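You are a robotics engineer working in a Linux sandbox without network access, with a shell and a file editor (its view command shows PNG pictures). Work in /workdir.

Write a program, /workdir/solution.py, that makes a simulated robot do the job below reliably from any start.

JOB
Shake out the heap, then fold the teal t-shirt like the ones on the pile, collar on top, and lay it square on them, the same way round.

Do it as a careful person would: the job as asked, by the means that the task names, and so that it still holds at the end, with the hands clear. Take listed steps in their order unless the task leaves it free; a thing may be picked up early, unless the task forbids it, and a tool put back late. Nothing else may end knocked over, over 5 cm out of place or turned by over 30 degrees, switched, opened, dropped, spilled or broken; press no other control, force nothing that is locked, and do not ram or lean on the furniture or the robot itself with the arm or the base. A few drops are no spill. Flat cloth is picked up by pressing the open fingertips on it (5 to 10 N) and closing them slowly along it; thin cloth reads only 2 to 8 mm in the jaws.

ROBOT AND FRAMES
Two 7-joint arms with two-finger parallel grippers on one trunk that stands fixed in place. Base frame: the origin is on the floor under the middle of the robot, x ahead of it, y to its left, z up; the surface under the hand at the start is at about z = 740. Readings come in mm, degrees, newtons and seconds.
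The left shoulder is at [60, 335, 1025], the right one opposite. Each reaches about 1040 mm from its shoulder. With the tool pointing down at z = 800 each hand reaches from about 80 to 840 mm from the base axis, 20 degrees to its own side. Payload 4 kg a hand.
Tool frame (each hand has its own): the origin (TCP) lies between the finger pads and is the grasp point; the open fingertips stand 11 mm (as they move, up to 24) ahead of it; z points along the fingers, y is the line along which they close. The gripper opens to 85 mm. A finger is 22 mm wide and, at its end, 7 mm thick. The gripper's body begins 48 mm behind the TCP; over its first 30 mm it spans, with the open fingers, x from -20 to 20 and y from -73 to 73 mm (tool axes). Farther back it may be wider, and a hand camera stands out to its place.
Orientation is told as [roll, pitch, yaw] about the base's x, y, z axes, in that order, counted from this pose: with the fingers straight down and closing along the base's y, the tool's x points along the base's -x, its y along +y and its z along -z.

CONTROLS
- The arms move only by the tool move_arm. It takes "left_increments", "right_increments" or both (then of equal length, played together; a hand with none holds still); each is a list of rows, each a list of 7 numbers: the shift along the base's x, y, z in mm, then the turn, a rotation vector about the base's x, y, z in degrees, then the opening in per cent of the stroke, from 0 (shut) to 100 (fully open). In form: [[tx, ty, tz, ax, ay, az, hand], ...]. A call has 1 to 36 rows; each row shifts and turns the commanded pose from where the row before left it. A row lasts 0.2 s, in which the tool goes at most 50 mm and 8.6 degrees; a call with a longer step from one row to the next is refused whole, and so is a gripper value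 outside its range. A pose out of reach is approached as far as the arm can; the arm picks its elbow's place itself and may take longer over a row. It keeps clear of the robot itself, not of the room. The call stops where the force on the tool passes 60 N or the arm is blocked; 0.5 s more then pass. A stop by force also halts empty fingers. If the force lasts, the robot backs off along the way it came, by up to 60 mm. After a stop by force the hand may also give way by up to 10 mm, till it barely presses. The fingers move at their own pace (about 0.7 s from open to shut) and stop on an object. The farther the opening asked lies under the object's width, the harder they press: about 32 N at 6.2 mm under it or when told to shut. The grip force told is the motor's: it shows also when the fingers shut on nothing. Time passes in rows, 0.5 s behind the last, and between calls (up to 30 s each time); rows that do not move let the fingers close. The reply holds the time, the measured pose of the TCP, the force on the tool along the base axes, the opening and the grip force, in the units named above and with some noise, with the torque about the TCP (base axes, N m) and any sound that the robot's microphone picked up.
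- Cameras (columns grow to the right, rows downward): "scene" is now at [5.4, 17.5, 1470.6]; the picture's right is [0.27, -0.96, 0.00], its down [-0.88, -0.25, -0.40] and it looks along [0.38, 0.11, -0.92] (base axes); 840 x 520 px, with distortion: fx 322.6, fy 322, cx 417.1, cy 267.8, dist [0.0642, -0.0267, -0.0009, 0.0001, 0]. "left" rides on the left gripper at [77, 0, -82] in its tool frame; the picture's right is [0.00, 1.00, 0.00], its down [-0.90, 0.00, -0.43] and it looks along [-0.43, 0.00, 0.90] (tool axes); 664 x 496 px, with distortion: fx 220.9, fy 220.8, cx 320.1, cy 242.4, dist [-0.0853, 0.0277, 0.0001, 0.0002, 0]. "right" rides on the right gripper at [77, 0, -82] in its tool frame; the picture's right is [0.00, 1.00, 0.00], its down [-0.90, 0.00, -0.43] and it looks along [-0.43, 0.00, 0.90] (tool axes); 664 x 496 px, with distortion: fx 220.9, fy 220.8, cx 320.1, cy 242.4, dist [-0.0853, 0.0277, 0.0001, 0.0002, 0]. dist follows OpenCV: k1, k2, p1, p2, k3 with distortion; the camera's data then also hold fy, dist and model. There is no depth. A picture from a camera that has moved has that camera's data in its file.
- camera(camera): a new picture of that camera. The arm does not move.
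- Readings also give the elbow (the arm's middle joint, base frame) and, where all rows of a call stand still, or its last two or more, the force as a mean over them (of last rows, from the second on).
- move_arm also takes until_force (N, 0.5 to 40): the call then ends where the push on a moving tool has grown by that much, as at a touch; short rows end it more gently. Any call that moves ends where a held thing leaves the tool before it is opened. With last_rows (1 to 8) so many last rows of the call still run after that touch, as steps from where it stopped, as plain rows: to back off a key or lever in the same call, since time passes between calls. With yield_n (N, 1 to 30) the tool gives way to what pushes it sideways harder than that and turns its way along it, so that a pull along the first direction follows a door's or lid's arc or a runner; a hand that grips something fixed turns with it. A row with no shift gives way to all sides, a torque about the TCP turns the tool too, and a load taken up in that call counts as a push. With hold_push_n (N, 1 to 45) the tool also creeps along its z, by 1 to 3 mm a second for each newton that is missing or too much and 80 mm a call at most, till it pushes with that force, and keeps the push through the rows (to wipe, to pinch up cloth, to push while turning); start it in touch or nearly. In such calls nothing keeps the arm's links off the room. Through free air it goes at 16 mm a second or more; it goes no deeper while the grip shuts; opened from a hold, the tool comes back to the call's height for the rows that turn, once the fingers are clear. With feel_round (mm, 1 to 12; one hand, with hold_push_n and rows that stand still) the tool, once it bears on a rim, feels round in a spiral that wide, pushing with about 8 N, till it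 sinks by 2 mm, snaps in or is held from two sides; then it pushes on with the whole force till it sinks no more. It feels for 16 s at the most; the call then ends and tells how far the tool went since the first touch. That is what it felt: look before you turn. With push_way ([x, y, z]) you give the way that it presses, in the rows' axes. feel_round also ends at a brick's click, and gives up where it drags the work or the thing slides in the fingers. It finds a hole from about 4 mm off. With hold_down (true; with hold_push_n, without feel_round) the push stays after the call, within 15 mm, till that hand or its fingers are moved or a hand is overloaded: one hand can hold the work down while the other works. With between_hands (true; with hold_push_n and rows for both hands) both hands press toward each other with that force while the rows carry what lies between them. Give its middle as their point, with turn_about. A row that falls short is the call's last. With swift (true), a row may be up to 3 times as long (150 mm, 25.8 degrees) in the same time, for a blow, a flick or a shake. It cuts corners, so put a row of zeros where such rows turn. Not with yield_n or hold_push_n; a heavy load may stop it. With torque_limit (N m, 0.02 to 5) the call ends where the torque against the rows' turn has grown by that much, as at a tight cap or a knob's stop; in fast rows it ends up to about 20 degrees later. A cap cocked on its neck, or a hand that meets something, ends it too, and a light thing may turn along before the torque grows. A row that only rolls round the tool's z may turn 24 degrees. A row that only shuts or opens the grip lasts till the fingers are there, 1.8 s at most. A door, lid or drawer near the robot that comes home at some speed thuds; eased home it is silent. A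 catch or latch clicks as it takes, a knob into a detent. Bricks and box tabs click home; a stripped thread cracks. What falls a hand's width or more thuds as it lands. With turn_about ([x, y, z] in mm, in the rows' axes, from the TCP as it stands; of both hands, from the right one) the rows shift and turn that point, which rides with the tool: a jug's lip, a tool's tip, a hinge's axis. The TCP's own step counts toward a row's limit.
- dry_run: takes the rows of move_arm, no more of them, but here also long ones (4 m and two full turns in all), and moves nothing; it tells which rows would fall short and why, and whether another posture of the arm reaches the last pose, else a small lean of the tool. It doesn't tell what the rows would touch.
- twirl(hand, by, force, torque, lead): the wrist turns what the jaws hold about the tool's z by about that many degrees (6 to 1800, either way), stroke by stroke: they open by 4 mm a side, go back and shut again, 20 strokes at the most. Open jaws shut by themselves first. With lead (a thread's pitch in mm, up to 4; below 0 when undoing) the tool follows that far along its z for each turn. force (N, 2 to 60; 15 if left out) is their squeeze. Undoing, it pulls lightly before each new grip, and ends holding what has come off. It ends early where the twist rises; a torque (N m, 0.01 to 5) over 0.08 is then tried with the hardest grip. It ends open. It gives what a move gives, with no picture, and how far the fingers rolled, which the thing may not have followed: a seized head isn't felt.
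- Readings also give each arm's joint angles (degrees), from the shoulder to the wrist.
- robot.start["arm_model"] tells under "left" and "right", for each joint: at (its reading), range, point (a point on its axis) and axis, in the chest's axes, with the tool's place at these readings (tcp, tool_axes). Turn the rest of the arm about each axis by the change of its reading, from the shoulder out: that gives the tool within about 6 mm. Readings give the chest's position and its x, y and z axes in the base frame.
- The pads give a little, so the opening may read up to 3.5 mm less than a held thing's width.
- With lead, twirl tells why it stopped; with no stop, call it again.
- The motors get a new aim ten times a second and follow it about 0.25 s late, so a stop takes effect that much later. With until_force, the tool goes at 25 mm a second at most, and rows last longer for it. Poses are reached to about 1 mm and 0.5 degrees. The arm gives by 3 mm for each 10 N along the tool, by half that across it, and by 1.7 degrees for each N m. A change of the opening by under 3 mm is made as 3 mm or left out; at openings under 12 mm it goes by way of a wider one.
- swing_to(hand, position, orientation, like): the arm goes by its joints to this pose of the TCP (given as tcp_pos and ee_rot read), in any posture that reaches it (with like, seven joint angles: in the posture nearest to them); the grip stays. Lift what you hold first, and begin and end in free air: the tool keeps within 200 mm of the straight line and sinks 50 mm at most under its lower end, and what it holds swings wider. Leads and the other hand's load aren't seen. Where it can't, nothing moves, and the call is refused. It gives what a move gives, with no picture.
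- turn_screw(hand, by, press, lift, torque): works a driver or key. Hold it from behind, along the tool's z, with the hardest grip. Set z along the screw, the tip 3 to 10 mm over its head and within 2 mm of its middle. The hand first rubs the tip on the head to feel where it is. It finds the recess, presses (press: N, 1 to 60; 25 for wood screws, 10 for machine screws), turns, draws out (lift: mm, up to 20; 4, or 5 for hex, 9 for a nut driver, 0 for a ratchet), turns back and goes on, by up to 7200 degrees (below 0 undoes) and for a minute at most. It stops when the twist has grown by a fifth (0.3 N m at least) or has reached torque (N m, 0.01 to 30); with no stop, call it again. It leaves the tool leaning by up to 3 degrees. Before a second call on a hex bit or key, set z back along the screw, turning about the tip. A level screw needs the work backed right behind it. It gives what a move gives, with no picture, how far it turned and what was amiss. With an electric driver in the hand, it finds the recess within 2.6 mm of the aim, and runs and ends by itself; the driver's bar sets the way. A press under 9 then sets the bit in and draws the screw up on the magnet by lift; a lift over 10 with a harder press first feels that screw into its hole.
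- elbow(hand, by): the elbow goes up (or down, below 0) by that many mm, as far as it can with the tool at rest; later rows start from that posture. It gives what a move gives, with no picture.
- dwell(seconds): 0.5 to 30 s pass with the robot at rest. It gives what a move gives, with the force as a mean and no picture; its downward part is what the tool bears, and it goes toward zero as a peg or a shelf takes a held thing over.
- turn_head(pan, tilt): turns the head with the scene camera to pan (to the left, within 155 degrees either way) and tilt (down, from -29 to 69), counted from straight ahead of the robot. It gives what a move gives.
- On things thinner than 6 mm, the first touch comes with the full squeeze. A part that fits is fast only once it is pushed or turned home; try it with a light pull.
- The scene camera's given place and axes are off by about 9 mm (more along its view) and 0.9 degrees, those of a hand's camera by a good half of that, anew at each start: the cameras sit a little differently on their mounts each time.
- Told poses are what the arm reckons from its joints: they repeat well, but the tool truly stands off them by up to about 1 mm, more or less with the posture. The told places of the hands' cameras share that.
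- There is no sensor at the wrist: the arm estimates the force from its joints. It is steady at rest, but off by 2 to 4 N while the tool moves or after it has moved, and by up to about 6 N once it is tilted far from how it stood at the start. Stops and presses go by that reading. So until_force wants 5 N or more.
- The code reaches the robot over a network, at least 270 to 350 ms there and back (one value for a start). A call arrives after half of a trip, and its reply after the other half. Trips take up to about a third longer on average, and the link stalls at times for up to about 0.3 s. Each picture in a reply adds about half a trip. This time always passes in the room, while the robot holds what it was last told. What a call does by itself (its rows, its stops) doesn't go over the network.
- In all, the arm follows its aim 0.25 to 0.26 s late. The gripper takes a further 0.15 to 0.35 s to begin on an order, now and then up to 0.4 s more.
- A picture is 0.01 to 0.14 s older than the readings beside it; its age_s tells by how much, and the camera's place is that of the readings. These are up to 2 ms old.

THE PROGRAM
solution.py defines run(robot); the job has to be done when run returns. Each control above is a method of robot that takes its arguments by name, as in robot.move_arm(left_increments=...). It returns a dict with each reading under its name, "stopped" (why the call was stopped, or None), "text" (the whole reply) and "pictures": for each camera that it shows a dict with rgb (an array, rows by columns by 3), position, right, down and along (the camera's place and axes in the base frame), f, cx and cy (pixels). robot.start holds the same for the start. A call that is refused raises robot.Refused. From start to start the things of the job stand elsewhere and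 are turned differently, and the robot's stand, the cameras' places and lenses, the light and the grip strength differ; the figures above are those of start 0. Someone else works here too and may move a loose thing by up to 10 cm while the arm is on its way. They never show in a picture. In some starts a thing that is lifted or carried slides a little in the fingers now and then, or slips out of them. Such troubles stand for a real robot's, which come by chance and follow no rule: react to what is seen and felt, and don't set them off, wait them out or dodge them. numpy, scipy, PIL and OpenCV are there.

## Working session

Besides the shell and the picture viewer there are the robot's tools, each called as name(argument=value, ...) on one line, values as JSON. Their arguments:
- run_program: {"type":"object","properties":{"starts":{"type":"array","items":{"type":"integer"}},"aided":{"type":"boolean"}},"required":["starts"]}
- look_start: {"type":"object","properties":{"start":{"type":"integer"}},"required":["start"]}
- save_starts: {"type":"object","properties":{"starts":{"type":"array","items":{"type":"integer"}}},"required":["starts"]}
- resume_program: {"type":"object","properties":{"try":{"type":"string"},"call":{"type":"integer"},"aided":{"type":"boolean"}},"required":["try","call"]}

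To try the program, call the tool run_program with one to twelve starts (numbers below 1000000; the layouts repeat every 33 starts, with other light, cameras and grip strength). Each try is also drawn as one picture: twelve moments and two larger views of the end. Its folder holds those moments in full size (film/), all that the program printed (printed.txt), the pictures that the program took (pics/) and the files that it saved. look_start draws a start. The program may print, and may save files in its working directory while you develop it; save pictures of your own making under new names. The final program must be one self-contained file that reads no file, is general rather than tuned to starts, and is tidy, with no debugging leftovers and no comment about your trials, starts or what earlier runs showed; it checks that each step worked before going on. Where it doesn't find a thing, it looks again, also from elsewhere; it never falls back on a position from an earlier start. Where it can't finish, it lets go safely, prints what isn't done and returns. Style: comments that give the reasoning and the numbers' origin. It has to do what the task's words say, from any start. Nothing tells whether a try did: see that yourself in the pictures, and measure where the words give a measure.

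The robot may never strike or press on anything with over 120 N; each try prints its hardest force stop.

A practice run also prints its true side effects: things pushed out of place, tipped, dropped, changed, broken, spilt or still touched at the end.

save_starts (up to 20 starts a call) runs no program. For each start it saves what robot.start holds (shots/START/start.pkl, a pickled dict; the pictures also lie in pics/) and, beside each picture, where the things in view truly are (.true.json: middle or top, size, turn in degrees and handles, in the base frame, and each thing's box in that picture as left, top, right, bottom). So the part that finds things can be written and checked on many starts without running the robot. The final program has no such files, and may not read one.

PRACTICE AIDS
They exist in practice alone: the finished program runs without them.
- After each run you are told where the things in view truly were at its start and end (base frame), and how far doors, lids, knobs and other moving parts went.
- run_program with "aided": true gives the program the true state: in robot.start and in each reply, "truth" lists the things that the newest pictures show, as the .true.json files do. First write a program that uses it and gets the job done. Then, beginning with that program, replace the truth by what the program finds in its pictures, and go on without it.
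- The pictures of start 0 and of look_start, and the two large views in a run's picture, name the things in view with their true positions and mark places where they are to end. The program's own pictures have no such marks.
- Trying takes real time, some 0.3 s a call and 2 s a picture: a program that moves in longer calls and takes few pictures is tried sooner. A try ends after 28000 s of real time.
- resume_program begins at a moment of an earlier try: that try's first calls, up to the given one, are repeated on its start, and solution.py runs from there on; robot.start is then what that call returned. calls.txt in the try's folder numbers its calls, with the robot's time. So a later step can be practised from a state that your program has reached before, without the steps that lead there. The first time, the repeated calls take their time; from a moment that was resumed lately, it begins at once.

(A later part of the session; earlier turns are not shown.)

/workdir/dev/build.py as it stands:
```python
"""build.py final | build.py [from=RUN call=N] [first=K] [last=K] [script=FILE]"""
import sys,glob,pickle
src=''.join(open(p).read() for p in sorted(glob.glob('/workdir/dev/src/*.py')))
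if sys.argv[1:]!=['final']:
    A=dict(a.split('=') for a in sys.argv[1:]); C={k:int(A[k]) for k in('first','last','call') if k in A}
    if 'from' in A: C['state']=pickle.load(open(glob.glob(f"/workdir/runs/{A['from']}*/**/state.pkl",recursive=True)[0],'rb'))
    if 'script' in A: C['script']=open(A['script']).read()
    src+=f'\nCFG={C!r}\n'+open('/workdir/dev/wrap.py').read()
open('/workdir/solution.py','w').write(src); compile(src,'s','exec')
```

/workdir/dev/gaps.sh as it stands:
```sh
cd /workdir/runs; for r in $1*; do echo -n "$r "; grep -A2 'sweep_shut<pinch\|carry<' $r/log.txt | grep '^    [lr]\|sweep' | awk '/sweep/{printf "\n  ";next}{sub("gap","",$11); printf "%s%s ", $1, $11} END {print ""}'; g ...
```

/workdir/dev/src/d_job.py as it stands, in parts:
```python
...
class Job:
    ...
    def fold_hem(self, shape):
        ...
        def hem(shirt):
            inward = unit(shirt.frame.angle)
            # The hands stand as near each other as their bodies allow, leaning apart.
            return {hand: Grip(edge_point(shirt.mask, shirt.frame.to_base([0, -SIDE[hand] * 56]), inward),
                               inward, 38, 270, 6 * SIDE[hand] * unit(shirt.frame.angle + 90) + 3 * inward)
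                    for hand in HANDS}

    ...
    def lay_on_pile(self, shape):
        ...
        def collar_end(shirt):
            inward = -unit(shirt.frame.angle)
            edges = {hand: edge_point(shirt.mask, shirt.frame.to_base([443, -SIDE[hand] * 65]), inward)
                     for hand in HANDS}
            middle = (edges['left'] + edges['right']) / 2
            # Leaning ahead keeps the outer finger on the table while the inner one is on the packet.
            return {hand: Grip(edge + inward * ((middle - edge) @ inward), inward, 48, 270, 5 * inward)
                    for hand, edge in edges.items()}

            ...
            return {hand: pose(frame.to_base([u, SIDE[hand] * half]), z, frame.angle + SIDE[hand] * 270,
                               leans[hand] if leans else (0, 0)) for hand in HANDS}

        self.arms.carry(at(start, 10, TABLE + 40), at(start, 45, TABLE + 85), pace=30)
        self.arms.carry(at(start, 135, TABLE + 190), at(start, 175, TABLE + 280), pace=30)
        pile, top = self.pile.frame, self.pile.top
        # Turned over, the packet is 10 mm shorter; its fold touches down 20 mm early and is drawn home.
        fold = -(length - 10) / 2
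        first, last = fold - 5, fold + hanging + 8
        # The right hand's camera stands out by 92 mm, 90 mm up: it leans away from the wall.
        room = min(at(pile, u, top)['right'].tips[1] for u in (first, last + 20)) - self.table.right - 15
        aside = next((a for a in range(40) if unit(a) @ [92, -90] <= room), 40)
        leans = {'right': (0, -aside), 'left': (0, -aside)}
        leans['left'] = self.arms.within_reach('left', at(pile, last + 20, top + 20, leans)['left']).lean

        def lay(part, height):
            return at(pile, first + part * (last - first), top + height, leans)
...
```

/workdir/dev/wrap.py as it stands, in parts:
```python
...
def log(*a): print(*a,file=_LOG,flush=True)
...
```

resume_program(try="036_start30", call=168, aided=true)

```text
start 30: the program ran to its end; ended at 383 s after 46 calls; force stops 0; side effects: none; picture: runs/037_start30/film.png
truly, at the start (base frame, mm): teal t-shirt middle [491.0, 48.0, 742.0], its own corners (two of the hem, then the upper outer ends) [[281.0, 241.0, 742.0], [242.0, -90.0, 742.0], [575.0, -216.0, 743.0], [634.0, 285.0, 743.0]], the middle of its top edge [693.0, 24.0, 742.0], 100% lying open; folded pink t-shirt middle [377.0, -336.0, 771.0], turned -93.0 degrees; folded yellow t-shirt middle [375.0, -348.0, 750.0], turned -96.0 degrees
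truly, at the end (base frame, mm): teal t-shirt middle [367.0, -343.0, 792.0], its own corners (two of the hem, then the upper outer ends) [[474.0, -310.0, 793.0], [466.0, -367.0, 796.0], [372.0, -292.0, 791.0], [373.0, -394.0, 795.0]], the middle of its top edge [469.0, -341.0, 792.0], 27% lying open; folded pink t-shirt middle [377.0, -336.0, 771.0], turned -93.0 degrees; folded yellow t-shirt middle [375.0, -348.0, 750.0], turned -96.0 degrees
pile [377, -338] a-2.1 top774 w181 table [201, 827, 458, -590] 
right elbow min y -410.9
```

```bash
cd /workdir/dev; rm -f s.jpg; grep camera ../runs/037*/log.txt | grep -v undist | cut -d' ' -f6- | cut -c1-170; grep -A1 'press<' ../runs/037*/log.txt | grep '^    r' | cut -c1-60; python3 - <<'E'
import cv2,glob,numpy as np
fs=sorted(glob.glob('/workdir/runs/037*/pics/*_left.png'))[-1:]+sorted(glob.glob('/workdir/runs/037*/pics/*_right.png'))[-5:-4]
b=np.hstack([cv2.imread(f) for f in fs]); cv2.imwrite('s.jpg',(255*(b/255.)**.75).astype('u1'))
E
```

```text
left  [[474, -310, 792], [466, -367, 796], [371, -292, 791], [372, -393, 795]] neck [470, -341, 792] c [368, -343, 794] top 819.0 open 0.27
right  [[474, -310, 792], [466, -367, 796], [371, -292, 791], [372, -393, 795]] neck [470, -341, 792] c [368, -343, 794] top 819.0 open 0.27
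right  [[473, -310, 793], [466, -367, 796], [371, -292, 791], [371, -394, 794]] neck [469, -341, 792] c [367, -343, 791] top 813.0 open 0.27
right  [[474, -310, 793], [466, -367, 796], [371, -292, 791], [372, -393, 795]] neck [469, -341, 792] c [367, -343, 792] top 816.0 open 0.27
right  [[474, -310, 792], [466, -367, 796], [372, -292, 786], [373, -394, 788]] neck [469, -341, 792] c [368, -343, 791] top 816.0 open 0.27
right  [[474, -310, 793], [466, -367, 796], [372, -292, 791], [373, -394, 795]] neck [469, -341, 792] c [367, -343, 792] top 816.0 open 0.27
scene  [[474, -310, 793], [466, -367, 796], [372, -292, 791], [373, -394, 795]] neck [469, -341, 792] c [367, -343, 792] top 816.0 open 0.27
    r p[292, -336, 829] r[0, 0, -180] f[2, -1, 0] gap85.0 gf
    r p[292, -336, 815] r[0, 0, -180] f[2, -1, 1] gap85.0 gf
    r p[293, -336, 802] r[0, 0, -180] f[1, -1, 5] gap85.0 gf
    r p[293, -336, 800] r[0, 0, -180] f[1, -2, 11] gap85.4 g
    r p[358, -337, 832] r[0, 0, 180] f[0, -1, 1] gap85.0 gf0
    r p[357, -338, 819] r[0, 0, 180] f[1, -1, 1] gap85.0 gf0
    r p[358, -338, 806] r[0, 0, 180] f[0, 0, 2] gap85.0 gf0 
    r p[358, -338, 802] r[0, 0, 180] f[-2, -1, 10] gap85.4 g
```

View /workdir/dev/s.jpg

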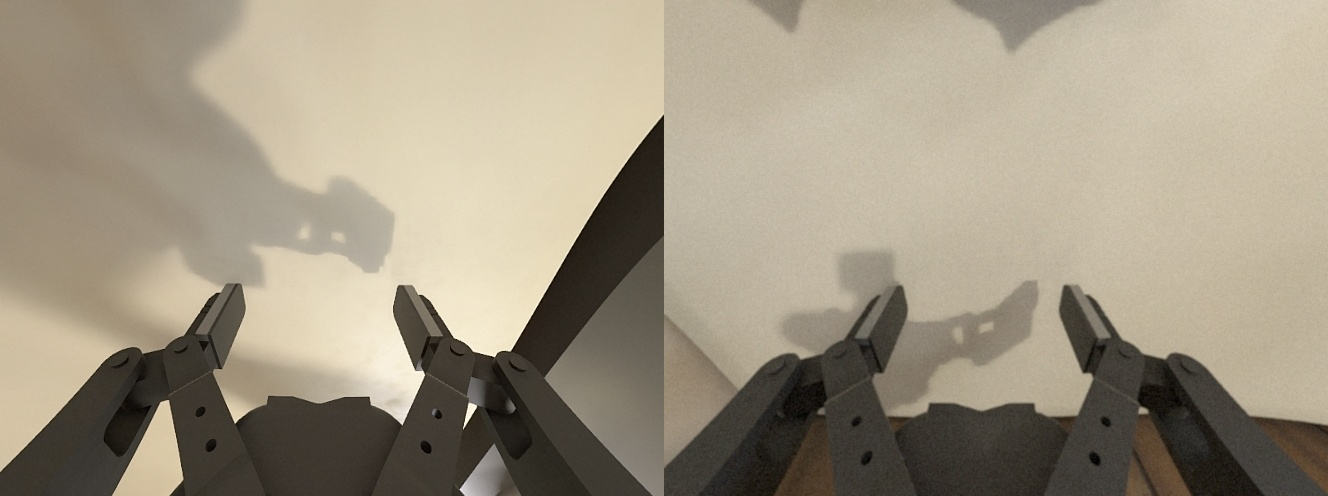

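```bash
cd /workdir/dev; grep -A2 'press<' ../runs/036*/log.txt | grep '^    ' | cut -c1-70; python3 - <<'E'
p='src/d_job.py'; s=open(p).read()
s=s.replace("+ 3 * inward)","+ 8 * inward)").replace("48, 270, 5 * inward)","48, 270, 9 * inward)")
s=s.replace("first, last = fold - 5, fold + hanging + 8","first, last = fold - 9, fold + hanging + 4")
open(p,'w').write(s)
E
cat > hem.py <<'E'
import cv2,glob,numpy as np,sys,os
os.system(f'python3 fin.py {sys.argv[1]}'); a=cv2.imread('s.jpg'); R=sorted(glob.glob(f'/workdir/runs/{sys.argv[1]}*'))
b=np.vstack([cv2.resize(cv2.imread(sorted(glob.glob(d+'/pics/*_left.png'))[-1])[130:380,190:440],(380,380)) for d in R if 'lay_on_pile done' in open(d+'/log.txt').read()])
cv2.imwrite('s.jpg',np.hstack([a,(255*(b/255.)**.75).astype('u1')]))
E
python3 build.py
```

```text
    l p[680, 122, 763] r[-3, -6, -88] f[0, 1, 6] gap54.2 gf2 j[14, 64,
    r p[685, 8, 764] r[1, -7, 92] f[1, -2, 7] gap54.2 gf2 j[24, 72, -4
    l p[260, 110, 761] r[5, 0, -86] f[0, 2, 7] gap66.7 gf2 j[56, 33, 6
    r p[268, -19, 761] r[-6, 0, 94] f[2, -2, 7] gap66.7 gf2 j[63, 36, 
```

run_program(starts=[1,4,18,3], aided=true)

```text
start 1: the program ran to its end; ended at 321 s after 174 calls; force stops 0; side effects: none; picture: runs/038_start1/film.png
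truly, at the start (base frame, mm): teal t-shirt middle [460.0, 59.0, 742.0], its own corners (two of the hem, then the upper outer ends) [[235.0, 234.0, 742.0], [223.0, -99.0, 742.0], [566.0, -198.0, 743.0], [584.0, 307.0, 743.0]], the middle of its top edge [663.0, 51.0, 742.0], 100% lying open; folded pink t-shirt middle [477.0, -346.0, 771.0], turned -111.0 degrees; folded yellow t-shirt middle [472.0, -350.0, 750.0], turned -113.0 degrees
truly, at the end (base frame, mm): teal t-shirt middle [479.0, -341.0, 793.0], its own corners (two of the hem, then the upper outer ends) [[588.0, -346.0, 790.0], [563.0, -409.0, 795.0], [515.0, -305.0, 791.0], [448.0, -365.0, 798.0]], the middle of its top edge [581.0, -382.0, 795.0], 28% lying open; folded pink t-shirt middle [477.0, -346.0, 771.0], turned -111.0 degrees; folded yellow t-shirt middle [472.0, -350.0, 750.0], turned -113.0 degrees
pile [477, -347] a-20.0 top775 w179 table [202, 829, 507, -539] true [477, -346, 771] -21.0
== shake_out done at call 54, 108s, 306r
slack 3
== smooth done at call 75, 140s, 383r
== fold_side done at call 98, 184s, 512r
== fold_side done at call 120, 224s, 613r
== fold_hem done at call 142, 261s, 734r
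== lay_on_pile done at call 164, 304s, 906r
right elbow min y -405.0

start 4: the program ran to its end; ended at 319 s after 172 calls; force stops 0; side effects: none; picture: runs/038_start4/film.png
truly, at the start (base frame, mm): teal t-shirt middle [450.0, -67.0, 742.0], its own corners (two of the hem, then the upper outer ends) [[214.0, 93.0, 742.0], [224.0, -240.0, 742.0], [572.0, -316.0, 743.0], [557.0, 189.0, 743.0]], the middle of its top edge [653.0, -61.0, 742.0], 100% lying open; folded pink t-shirt middle [474.0, -519.0, 771.0], turned -82.0 degrees; folded yellow t-shirt middle [476.0, -522.0, 750.0], turned -85.0 degrees
truly, at the end (base frame, mm): teal t-shirt middle [464.0, -521.0, 795.0], its own corners (two of the hem, then the upper outer ends) [[566.0, -485.0, 800.0], [564.0, -540.0, 790.0], [444.0, -489.0, 796.0], [479.0, -567.0, 795.0]], the middle of its top edge [568.0, -512.0, 787.0], 25% lying open; folded pink t-shirt middle [474.0, -519.0, 771.0], turned -82.0 degrees
pile [473, -520] a8.3 top778 w179 table [200, 826, 355, -690] true [474, -519, 771] 8.0
== shake_out done at call 53, 108s, 308r
slack 7
== smooth done at call 74, 139s, 388r
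== fold_side done at call 96, 182s, 498r
== fold_side done at call 118, 220s, 588r
== fold_hem done at call 140, 259s, 720r
== lay_on_pile done at call 162, 303s, 923r
right elbow min y -405.1

start 18: the program ran to its end; ended at 330 s after 187 calls; force stops 0; side effects: none; picture: runs/038_start18/film.png
truly, at the start (base frame, mm): teal t-shirt middle [491.0, -68.0, 742.0], its own corners (two of the hem, then the upper outer ends) [[248.0, 82.0, 742.0], [272.0, -250.0, 742.0], [624.0, -311.0, 743.0], [588.0, 192.0, 743.0]], the middle of its top edge [693.0, -53.0, 742.0], 100% lying open; folded pink t-shirt middle [362.0, -480.0, 771.0], turned -88.0 degrees; folded yellow t-shirt middle [361.0, -488.0, 750.0], turned -91.0 degrees
truly, at the end (base frame, mm): teal t-shirt middle [357.0, -479.0, 795.0], its own corners (two of the hem, then the upper outer ends) [[454.0, -458.0, 790.0], [452.0, -511.0, 792.0], [365.0, -430.0, 791.0], [370.0, -521.0, 798.0]], the middle of its top edge [458.0, -483.0, 783.0], 26% lying open; folded pink t-shirt middle [362.0, -480.0, 771.0], turned -88.0 degrees
pile [362, -481] a2.9 top777 w179 table [203, 826, 355, -684] true [362, -480, 771] 2.0
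== shake_out done at call 53, 101s, 288r
slack 17
slack 6
== smooth done at call 89, 155s, 414r
== fold_side done at call 111, 194s, 520r
== fold_side done at call 133, 232s, 602r
== fold_hem done at call 155, 269s, 715r
== lay_on_pile done at call 177, 313s, 912r
right elbow min y -405.0

start 3: the program ran to its end; ended at 185 s after 103 calls; force stops 0; side effects: none; picture: runs/038_start3/film.png
truly, at the start (base frame, mm): teal t-shirt middle [503.0, -10.0, 742.0], its own corners (two of the hem, then the upper outer ends) [[275.0, 161.0, 742.0], [268.0, -172.0, 742.0], [612.0, -264.0, 743.0], [622.0, 240.0, 743.0]], the middle of its top edge [706.0, -14.0, 742.0], 100% lying open; folded pink t-shirt middle [441.0, -406.0, 771.0], turned -101.0 degrees; folded yellow t-shirt middle [438.0, -417.0, 750.0], turned -104.0 degrees
truly, at the end (base frame, mm): teal t-shirt middle [480.0, 0.0, 743.0], its own corners (two of the hem, then the upper outer ends) [[709.0, 163.0, 742.0], [709.0, -162.0, 742.0], [370.0, -247.0, 750.0], [372.0, 248.0, 748.0]], the middle of its top edge [286.0, 0.0, 742.0], 100% lying open; folded pink t-shirt middle [441.0, -406.0, 771.0], turned -101.0 degrees; folded yellow t-shirt middle [438.0, -417.0, 750.0], turned -104.0 degrees
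pile [441, -405] a-10.0 top779 w177 table [198, 824, 455, -585] true [441, -406, 771] -11.0
== shake_out done at call 53, 106s, 283r
slack 9
slack 9
slack 9
slack 9
slack 9
Not done: the shirt does not lie smooth
right elbow min y -341.0
```

```bash
cd /workdir/dev; sh gaps.sh 038; python3 hem.py 038
```

```text
038_start1 
  l4.0 r4.0 l3.5 r4.0 l3.2 r3.5 l3.2 r3.5 l3.2 r3.2 
  l2.5 r2.5 l2.5 r2.5 l2.5 r2.5 
  l2.5 r3.5 l2.5 r3.2 l2.5 r3.2 
  l6.5 r6.0 l4.5 r5.2 l4.5 r5.2 
  l3.5 r6.5 l2.5 r6.0 l2.5 r6.0 l2.5 r6.0 l2.5 r6.0 l2.5 r6.5 
2 9 6 8 7 9 
038_start18 
  l2.0 r3.1 l2.0 r3.1 l2.0 r2.7 l2.0 r2.7 l2.0 r2.7 
  l2.0 r3.1 l2.0 r3.1 l2.0 r3.1 
  l2.0 r2.0 l2.0 r2.0 l2.0 r2.0 
  l5.9 r6.2 l5.1 r5.5 l5.5 r5.9 
  l6.6 r6.6 l5.9 r6.2 l5.9 r6.2 l5.9 r6.2 l5.9 r6.2 l6.2 r6.6 
2 17 12 10 15 13 7 
038_start3 
  l4.9 r4.9 l4.3 r4.3 l4.3 r4.3 l3.2 r3.2 l2.9 r3.2 
3 10 10 10 10 10 
038_start4 
  l4.0 r4.0 l3.5 r3.5 l3.2 r3.5 l3.2 r3.2 l3.2 r3.2 
  l2.5 r2.0 l2.5 r2.0 l2.5 r2.0 
  l2.5 r2.5 l2.5 r2.5 l2.5 r2.5 
  l3.5 r5.2 l3.5 r5.2 l3.5 r5.2 
  l6.5 r7.5 l6.0 r6.5 l5.2 r6.5 l4.8 r6.5 l4.8 r6.5 l5.2 r6.8 
2 9 5 6 5 4 
```

View /workdir/dev/s.jpg

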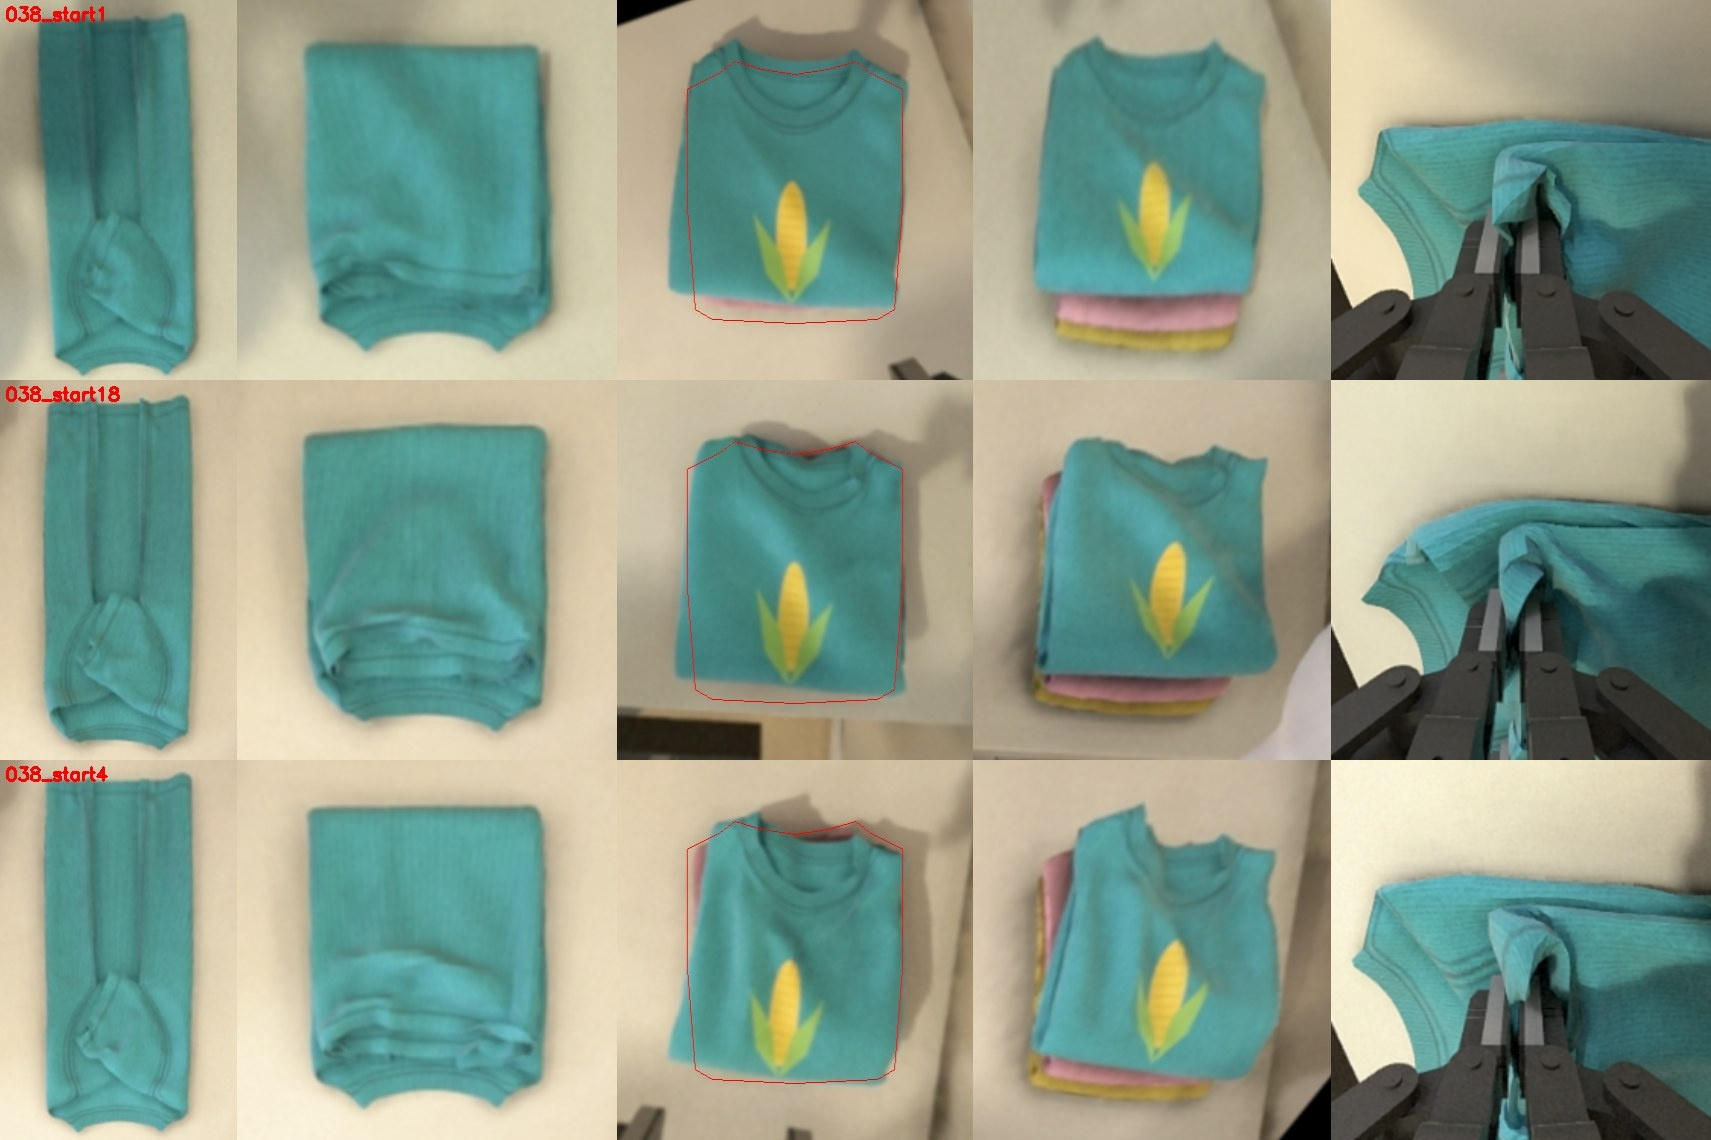

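```bash
cd /workdir/dev; ls; wc -l src/*.py; cat src/a_head.py
```

```text
build.py
col.py
crop.py
e1.py
e10.py
e2.py
e3.py
e4.py
e5.py
e6.py
e7.py
e8.py
e9.py
ext.py
fin.py
gaps.sh
hang.py
hem.py
kin.py
last.py
lib0.py
m0.jpg
m1.jpg
m2.jpg
mont.py
o.png
off.py
ov.py
s.jpg
seq.py
sheet.py
src
t.jpg
t1.py
t2.py
tab.py
te.py
tp.py
vis.py
wrap.py
x1.py
x2.py
x3.py
x4.py
x5.py
x6.py
   71 src/a_head.py
  202 src/b_eyes.py
  203 src/c_arms.py
  379 src/d_job.py
  855 total
"""Shake out the teal t-shirt, fold it like those on the pile and lay it on them.

A shirt that is drawn down onto the table from the hanging state lands on the
side that faces the way of the hands.  The job uses that twice:
  1. Lift by the shoulders, shake, and draw the shirt down toward the robot:
     it lies smooth and face down, its collar near.
  2. Fold both sides in to the pile's width, then the hem up to the shoulders.
  3. Lift the packet by its collar end and draw it onto the pile away from the
     robot: it lies face up, its collar far, like the others.
Lengths are in mm, angles in degrees, forces in newtons, all in the base frame.
"""
from collections import namedtuple

import cv2
import numpy as np
from scipy import ndimage
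from scipy.optimize import least_squares
from scipy.spatial import cKDTree
from scipy.spatial.transform import Rotation

HANDS = ('left', 'right')
OTHER = {'left': 'right', 'right': 'left'}
SIDE = {'left': 1, 'right': -1}     # the sign of y on each hand's own side
TABLE = 740.0                       # height of the table, as the robot is described
CLOTH = TABLE + 2                   # the outline of a shirt that lies flat on it


def mirrored(half):
    """A whole outline from its half on the side of positive v."""
    return np.array(half + [(u, -v) for u, v in reversed(half) if v], float)


# Outlines as (u, v): u runs toward the collar, v across.  Both were measured in
# top views: the open shirt from its hem, a shirt of the pile from its middle.
HEM_CORNER, SLEEVE_TIP, SHOULDER, NECK = (0, 166), (339, 260), (384, 190), (435, 0)
OPEN_SHIRT = mirrored([HEM_CORNER, (263, 167), (250, 204), SLEEVE_TIP, SHOULDER, (397, 168),
                       (437, 72), (450, 54), (439, 31), NECK])
FOLDED_SHIRT = mirrored([(-112, 0), (-109, 70), (-100, 84), (-15, 91), (85, 91), (99, 63),
                         (109, 51), (102, 28), (98, 0)])


class Failed(Exception):
    """A step did not work; the message tells what was seen or felt."""


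def unit(angle):
    return np.array([np.cos(np.radians(angle)), np.sin(np.radians(angle))])


def heading(vector):
    return np.degrees(np.arctan2(vector[1], vector[0]))


def nearest_turn(angle, to, period=360):
    return to + (angle - to + period / 2) % period - period / 2


class Frame(namedtuple('Frame', 'origin angle')):
    """Axes (u, v) in the plane of the table; u points along the angle."""

    @property
    def axes(self):
        return np.array([unit(self.angle), unit(self.angle + 90)])

    def to_base(self, uv):
        return self.origin + np.asarray(uv, float) @ self.axes

    def to_own(self, xy):
        return (np.asarray(xy, float) - self.origin) @ self.axes.T
```

```bash
cd /workdir/dev; cat src/b_eyes.py
```

```text
# ------------------------------------------------------------------ seeing

# Pictures are resampled to top views with 1 mm cells, rows along y and columns
# along x, over all that the hands can reach on the table.
CORNER, CELLS = np.array([120, -780]), (1400, 800)

Camera = namedtuple('Camera', 'position axes')      # axes: right, down, along
View = namedtuple('View', 'teal pink bare light')   # three masks and the log brightness


def cells(points):
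    """Row and column of each point in a top view."""
    index = np.round(np.asarray(points) - CORNER).astype(int)
    return np.clip(index[..., 1], 0, CELLS[0] - 1), np.clip(index[..., 0], 0, CELLS[1] - 1)


def points_of(mask):
    return np.argwhere(mask)[:, ::-1] + CORNER


def painted(polygon):
    mask = np.zeros(CELLS, np.uint8)
    return cv2.fillPoly(mask, [np.round(polygon - CORNER).astype(np.int32)], 1) > 0


def clearance(mask):
    """For each cell its distance from the nearest cell outside the mask."""
    return cv2.distanceTransform(mask.astype(np.uint8), cv2.DIST_L2, cv2.DIST_MASK_PRECISE)


def grown(mask, by):
    return clearance(~mask) <= by


def outline(mask):
    """The points round the largest patch of a mask, in order."""
    contours, _ = cv2.findContours(mask.astype(np.uint8), cv2.RETR_EXTERNAL,
                                   cv2.CHAIN_APPROX_NONE)
    if not contours:
        return np.zeros((0, 2))
    return max(contours, key=cv2.contourArea)[:, 0] + CORNER.astype(float)


def solid(mask):
    """The largest patch with its holes (a print, a highlight) filled."""
    edge = outline(mask)
    return painted(edge) if len(edge) else mask


def dense(polygon):
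    """Points along the sides of a polygon, 1 mm apart."""
    return np.concatenate([np.linspace(a, b, int(np.linalg.norm(b - a)) + 1, endpoint=False)
                           for a, b in zip(polygon, np.roll(polygon, -1, axis=0))])


def fit_outline(mask, shape, angles):
    """Lays a known shape on a patch, trying each of the angles as a beginning.

    Returns its frame and the misfit: how far either outline strays from the
    other, leaving out the worst 2 % (tips of corners, specks).
    """
    edge, model = outline(mask), dense(shape)
    tree, middle = cKDTree(model), points_of(mask).mean(axis=0)
    moments = cv2.moments(shape.astype(np.float32))
    own_middle = np.array([moments['m10'], moments['m01']]) / moments['m00']

    def distances(pose):
        return tree.query(Frame(pose[:2], pose[2]).to_own(edge[::4]))[0]

    guesses = [np.array([*(middle - Frame(0, a).to_base(own_middle)), a]) for a in angles]
    guesses.sort(key=lambda pose: distances(pose).mean())
    best = min((least_squares(distances, guess, loss='soft_l1', f_scale=3, max_nfev=30,
                              x_scale=[1, 1, 0.3]) for guess in guesses[:4]),
               key=lambda result: result.cost)
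    frame = Frame(best.x[:2], nearest_turn(best.x[2], 0))
    missing = cKDTree(edge).query(frame.to_base(model[::4]))[0]
    return frame, max(np.percentile(distances(best.x), 98), np.percentile(missing, 98))


def told_camera(picture):
    return Camera(np.array(picture['position'], float),
                  np.array([picture[key] for key in ('right', 'down', 'along')], float))


def remounted(camera, error):
    """The camera shifted and turned in its own axes by the six numbers of error."""
    turn = Rotation.from_rotvec(error[3:], degrees=True).as_matrix()
    return Camera(camera.position + error[:3] @ camera.axes, turn.T @ camera.axes)


def same_pixel(points, first, second):
    """What the second camera sees on flat cloth where the first sees these points."""
    rays = (np.c_[points, np.full(len(points), CLOTH)] - first.position) @ first.axes.T @ second.axes
    return second.position[:2] + rays[:, :2] * ((CLOTH - second.position[2]) / rays[:, 2:])


class Eyes:
    """Turns pictures into top views of what is teal, pink and bare table."""

    def __init__(self, robot):
        self.robot = robot
        self.error = {name: np.zeros(6) for name in HANDS + ('scene',)}
        self.tint = {}

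    def take(self, name):
        return dict(self.robot.camera(camera=name)['pictures'][name], name=name)

    def camera(self, picture):
        return remounted(told_camera(picture), self.error[picture['name']])

    def top_view(self, picture, height):
        """The picture as it falls on the level plane at this height; black where unseen."""
        camera = self.camera(picture)
        y, x = np.ogrid[:CELLS[0], :CELLS[1]]
        offset = np.array([*CORNER, height]) - camera.position
        right, down, along = [np.float32(axis[0] * x) + np.float32(axis[1] * y + axis @ offset)
                              for axis in camera.axes]
        along = np.maximum(along, 1)
        a, b = right / along, down / along
        r2 = np.minimum(a * a + b * b, 4)       # the lens model holds only within the picture
        k1, k2, p1, p2, k3 = map(float, picture['dist'])
        gain = 1 + r2 * (k1 + r2 * (k2 + r2 * k3))
        column = picture['f'] * (a * gain + 2 * p1 * a * b + p2 * (r2 + 2 * a * a)) + picture['cx']
        row = picture['fy'] * (b * gain + p1 * (r2 + 2 * b * b) + 2 * p2 * a * b) + picture['cy']
        column[r2 >= 4] = -9
        top = cv2.remap(np.asarray(picture['rgb']), np.float32(column), np.float32(row),
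                        cv2.INTER_LINEAR)
        return cv2.GaussianBlur(np.float32(top), (0, 0), 1.2)

    def view(self, picture, height=CLOTH):
        """Colours are told by log(R/G) and log(B/G) less those of the table, which
        neither shadows nor a colour cast change: teal has (-0.93, 0.13), pink
        (0.37, 0.17), the wood round the table about (0.5, -0.6).
        """
        rgb = self.top_view(picture, height)
        light = np.log(rgb.mean(axis=2) + 8)
        red, blue = [np.log((rgb[..., k] + 4) / (rgb[..., 1] + 4)) for k in (0, 2)]
        # The table is the brightest thing within the middle of the hands' reach.
        usable = painted(np.array([(260, -480), (760, -480), (760, 300), (260, 300)]))
        usable &= rgb.min(axis=2) > 8
        if not usable.any():
            raise Failed('the table is not in the picture')
        usable &= light >= np.percentile(light[usable], 50)
        if picture['name'] not in self.tint:
            table = usable & (red > -0.3)
            self.tint[picture['name']] = np.median(red[table]), np.median(blue[table])
        red, blue = red - self.tint[picture['name']][0], blue - self.tint[picture['name']][1]
        level = np.median(light[usable])
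        lit = light > level - 1.7               # darker still, colour is mostly grain
        # A pixel half teal and half table reads -0.33.  Pink whose red is clipped
        # by overexposure still reads more than 0.08.
        teal = lit & (red < -0.33) & (blue > -0.25)
        pink = lit & (blue > -0.05) & (red > np.where(rgb[..., 0] > 250, 0.08, 0.17))
        bare = (light > level - 1.0) & (np.abs(red) < 0.2) & (blue > -0.35) & ~pink
        speck = np.ones((4, 4), np.uint8)
        teal, pink = [ndimage.binary_opening(mask, speck) for mask in (teal, pink)]
        return View(teal, pink, bare, light)

    def look(self, name='scene', height=CLOTH):
        return self.view(self.take(name), height)

    def calibrate(self, scene, others):
        """Finds how each camera sits on its mount, from the shirt's outline in all pictures.

        A hand's camera is seen from several turns of the hand, so its own error
        cannot hide.  Returns how far the outlines still lie apart (the median).
        """
        for error in self.error.values():
            error[:] = 0
        teal = solid(self.view(scene).teal)
        depth = cv2.GaussianBlur(clearance(teal) - clearance(~teal), (0, 0), 1) - 0.5
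        edges = []
        for picture in others:
            view = self.view(picture)
            edge = outline(view.teal)[::5]
            # Where no table adjoins, the edge is that of a finger or of the picture.
            edges.append(edge[grown(view.bare, 5)[cells(edge)]])
        # The stated size of the mounts' errors: three shifts, then three turns.
        spread = {name: np.repeat([9, 0.9] if name == 'scene' else [5, 0.5], 3)
                  for name in self.error}

        def errors(scaled):
            return {name: part * spread[name] for name, part in zip(spread, scaled.reshape(-1, 6))}

        def misses(scaled):
            error, told_scene, found = errors(scaled), told_camera(scene), []
            for picture, edge in zip(others, edges):
                told = told_camera(picture)
                true = same_pixel(edge, told, remounted(told, error[picture['name']]))
                seen = same_pixel(true, remounted(told_scene, error['scene']), told_scene)
                found.append(ndimage.map_coordinates(depth, (seen - CORNER).T[::-1],
                                                     order=1, mode='nearest', output=float))
            return np.concatenate(found)

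        scaled = np.zeros(18)
        for tolerance in (8, 1.5):              # first pull the outlines together, then refine
            scaled = least_squares(lambda s: np.r_[misses(s), 2 * s], scaled, loss='soft_l1',
                                   f_scale=tolerance, max_nfev=40).x
        self.error = errors(scaled)
        return np.median(np.abs(misses(scaled)))
```

```bash
cd /workdir/dev; cat src/c_arms.py
```

```text
# ------------------------------------------------------------------ moving

TIPS = 22           # the nearly shut fingertips stand this far ahead of the TCP
STROKE = 85.0       # the gripper's full opening
AJAR = 36           # the opening between grips
# Joint angles of a parked arm, by the arm's model: with the elbow on top, and swung out by 40.
ELBOW_UP, ELBOW_OUT = [18, 21, 0, 77, 0, 82, -17], [-19, 35, -66, 76, 31, 89, -44]

# tips: the point between the fingertips.  yaw: the turn about the vertical, counted
# on past a full turn the way the last joint can go: up to 300 on the left, -300 on
# the right.  lean: a level vector toward which the fingers are tipped.  gap: the opening.
Pose = namedtuple('Pose', 'tips yaw lean gap')


def pose(xy, z, yaw, lean=(0, 0), gap=0):
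    return Pose(np.array([xy[0], xy[1], z], float), yaw, np.array(lean, float), gap)


def shifted(start, by, **changes):
    return start._replace(tips=start.tips + by, **changes)


def turn_of(yaw, lean):
    return (Rotation.from_rotvec([lean[1], -lean[0], 0], degrees=True)
            * Rotation.from_euler('z', yaw, degrees=True))


def behind_tips(target, by):
    return target.tips + turn_of(0, target.lean).apply([0, 0, by])


def row_between(first, second):
    turn = turn_of(second.yaw, second.lean) * turn_of(first.yaw, first.lean).inv()
    return [*(behind_tips(second, TIPS) - behind_tips(first, TIPS)),
            *turn.as_rotvec(degrees=True), 100 * second.gap / STROKE]


class Arms:
    """Moves both hands through poses and checks that they arrive."""

    def __init__(self, robot):
        self.robot, self.last = robot, robot.start
        self.gap = {hand: robot.start[hand + '_finger_gap'] for hand in HANDS}
        chest, axes = np.array(robot.start['chest position']), np.array(robot.start['chest axes'])
        model = {hand: robot.start['arm_model'][hand] for hand in HANDS}
        self.shoulder = {hand: chest + model[hand]['point'][1] @ axes for hand in HANDS}
        _, shoulder, _, elbow, _, wrist, _ = np.array(model['left']['point'])
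        self.hand_length = np.linalg.norm(wrist - model['left']['tcp']) + TIPS
        # 25 mm short of the straight arm, where the elbow still bends by 30 degrees.
        self.reach = np.linalg.norm(elbow - shoulder) + np.linalg.norm(wrist - elbow) - 25

    def pose(self, hand):
        """Where the hand is by the last reading, with the opening last asked of it."""
        turn = Rotation.from_euler('xyz', self.last[hand + '_ee_rot'], degrees=True)
        fingers = turn.apply([0, 0, -1])
        lean = unit(heading(fingers)) * np.degrees(np.arccos(np.clip(-fingers[2], -1, 1)))
        yaw = (turn_of(0, lean).inv() * turn).as_rotvec(degrees=True)[2]
        # The last joint reads 0 with the camera on the far side, at a yaw of half a turn.
        yaw = nearest_turn(yaw, SIDE[hand] * (180 - self.last[hand + '_joint angles'][6]))
        return Pose(self.last[hand + '_tcp_pos'] + TIPS * fingers, yaw, lean, self.gap[hand])

    def holds(self, hand):
        """Shut fingers read 0 when empty and 2 mm or more on cloth."""
        return self.gap[hand] == 0 and self.last[hand + '_finger_gap'] > 0.8

    def within_reach(self, hand, target):
        """The pose, with the fingers tipped away from the shoulder as far as the reach needs."""
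        away = unit(heading(target.tips - self.shoulder[hand]))
        for extra in range(60):
            leaning = target._replace(lean=target.lean + extra * away)
            wrist = behind_tips(leaning, self.hand_length)
            if np.linalg.norm(wrist - self.shoulder[hand]) <= self.reach:
                return leaning
        raise Failed(f'{np.round(target.tips)} is out of the {hand} hand\'s reach')

    def play(self, rows, **options):
        self.last = self.robot.move_arm(
            **{hand + '_increments': np.array(rows[hand], float).tolist() for hand in rows}, **options)
        self.gap.update({hand: rows[hand][-1][6] * STROKE / 100 for hand in rows})
        # Cloth that slides out from under open fingers also stops a move, and does no harm.
        harmless = 'left the tool' in str(self.last['stopped']) and all(self.gap[hand] for hand in rows)
        if self.last['stopped'] and not harmless:
            raise Failed(f'a move was stopped: {self.last["stopped"]}')

    def move(self, *steps, pace=45):
        """Goes through the steps, each a dict of poses by hand, at most pace mm a row."""
        paths = {hand: [self.pose(hand)] for hand in steps[0]}
        for step in steps:
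            legs = {hand: (path[-1], self.within_reach(hand, step[hand]))
                    for hand, path in paths.items()}
            # A row may turn the tool by 8.6 degrees.
            count = int(max(max(np.linalg.norm(b.tips - a.tips) / pace,
                                (abs(b.yaw - a.yaw) + np.linalg.norm(b.lean - a.lean)) / 8)
                            for a, b in legs.values())) + 1
            for hand, (a, b) in legs.items():
                paths[hand] += [Pose(*[p + (q - p) * k / count for p, q in zip(a[:3], b[:3])], b.gap)
                                for k in range(1, count + 1)]
        for begin in range(0, len(next(iter(paths.values()))) - 1, 36):     # rows of one call
            parts = {hand: path[begin:begin + 37] for hand, path in paths.items()}
            self.play({hand: list(map(row_between, part, part[1:])) for hand, part in parts.items()})
            if self.last['stopped']:
                return self.move(steps[-1], pace=pace)
            for hand, part in parts.items():
                # A hand that has just pressed comes up to 7 mm short of a lift.
                if np.linalg.norm(self.pose(hand).tips - part[-1].tips) > 15:
                    raise Failed(f'the {hand} hand fell short of {np.round(part[-1].tips)}')

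    def carry(self, *steps, pace=45):
        """Moves, and checks that the hands still have the cloth."""
        self.move(*steps, pace=pace)
        for hand in steps[0]:
            if not self.holds(hand):
                raise Failed(f'the {hand} hand has lost the cloth')

    def raise_elbows(self):
        """Over the line from shoulder to wrist an elbow is clear of the walls and of the view."""
        for hand in HANDS:
            self.last = self.robot.elbow(hand=hand, by=200)

    def parked(self, hand, yaw=None):
        """High enough to lie behind the table in the scene picture, and near enough to the
        middle for the camera to swing round."""
        return pose((500, SIDE[hand] * 190), TABLE + 300,
                    self.pose(hand).yaw if yaw is None else yaw, gap=AJAR)

    def park(self, turn=None):
        """Parks both hands; then turns each outward to the yaw of this size."""
        self.move({hand: self.parked(hand) for hand in HANDS})
        if turn is not None:
            self.move({hand: self.parked(hand, SIDE[hand] * turn) for hand in HANDS})
        self.raise_elbows()

    def approach(self, targets):
        """Comes to rest 55 mm over the targets.  A hand that crosses to the other side does so
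        low, under the other arm, while that one waits higher up."""
        hover = {hand: shifted(target, [0, 0, 55]) for hand, target in targets.items()}
        across = {hand: target for hand, target in hover.items() if SIDE[hand] * target.tips[1] < -100}
        waiting = {hand: shifted(target, [0, 0, 130]) for hand, target in hover.items()}
        self.move({**waiting, **{hand: shifted(target, [0, -target.tips[1] + SIDE[hand] * 60, 10])
                                 for hand, target in across.items()}})
        if across:
            self.move(across)
        self.move(hover)

    def withdraw(self):
        """Lifts both hands off the table and parks them: the way of approach, backward."""
        def at_least(hand, height):
            now = self.pose(hand)
            return shifted(now, [0, 0, max(0, TABLE + height - now.tips[2])])

        self.move({hand: at_least(hand, 60) for hand in HANDS})
        for hand in HANDS:
            now = self.pose(hand)
            if SIDE[hand] * now.tips[1] < -100 and now.tips[2] < TABLE + 100:
                self.move({hand: shifted(now, [0, -now.tips[1] + SIDE[hand] * 60, 0])})
        self.move({hand: at_least(hand, 180) for hand in HANDS})
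        self.park()

    def take_posture(self, hand, like):
        """Brings a parked arm into the posture nearest to these joint angles."""
        self.last = self.robot.swing_to(
            hand=hand, position=behind_tips(self.parked(hand), TIPS).tolist(),
            orientation=[0, 0, 180], like=like)
        if self.last['stopped']:
            raise Failed(f'the {hand} arm was stopped: {self.last["stopped"]}')

    def press(self, hands, force):
        """Sets the fingertips down; closing before they bear lets the cloth slip under them."""
        for _ in range(7):
            self.play({hand: [[0] * 6 + [100 * self.gap[hand] / STROKE]] * 4 for hand in hands},
                      hold_push_n=force)
            if all(self.last[hand + '_force'][2] > 0.65 * force for hand in hands):
                return
        raise Failed('the fingertips found no table to press on')

    def stroke(self, shifts, force):
        """Draws the pressed fingertips along the table, 6 mm a row; the cloth goes with them."""
        count = int(max(map(np.linalg.norm, shifts.values())) / 6) + 1
        self.play({hand: [[*by / count, 0, 0, 0, 0, 100 * self.gap[hand] / STROKE]] * count
                   for hand, by in shifts.items()}, hold_push_n=force)

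    def lift_off(self, hands):
        """Takes pressed fingertips off the cloth, one hand after the other."""
        for hand in hands:
            self.move({hand: shifted(self.pose(hand), [0, 0, 20])}, pace=11)

    def sweep_shut(self, inward, force):
        """Shuts slowly while each hand follows its outer finger, so that the inner finger
        stands still on the cloth and the outer one scoops up the edge with all its layers."""
        span = self.gap[next(iter(inward))]
        # Openings under 12 mm go by way of a wider one, so the last step is to shut.
        gaps = [*np.linspace(span, 15, int((span - 15) / 6) + 2), 3, 3, 3]
        self.play({hand: [[*way * (a - b) / 2, 0, 0, 0, 0, 100 * b / STROKE if b > 3 else 0]
                          for a, b in zip(gaps, gaps[1:])] for hand, way in inward.items()},
                  hold_push_n=force)

    def release(self, ways, gap=24, sweep=0):
        """Opens a little and draws off along the held edge, which so falls outward, then up.
        A thick edge stays hooked back until a finger has swept over it."""
        now = {hand: self.pose(hand)._replace(gap=gap) for hand in ways}
        self.move(now, now, *[{hand: shifted(now[hand], [*way * along, up]) for hand, way in ways.items()}
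                              for along, up in ((sweep, 2), (sweep + 15, 15), (sweep + 20, 70))], pace=16)
```

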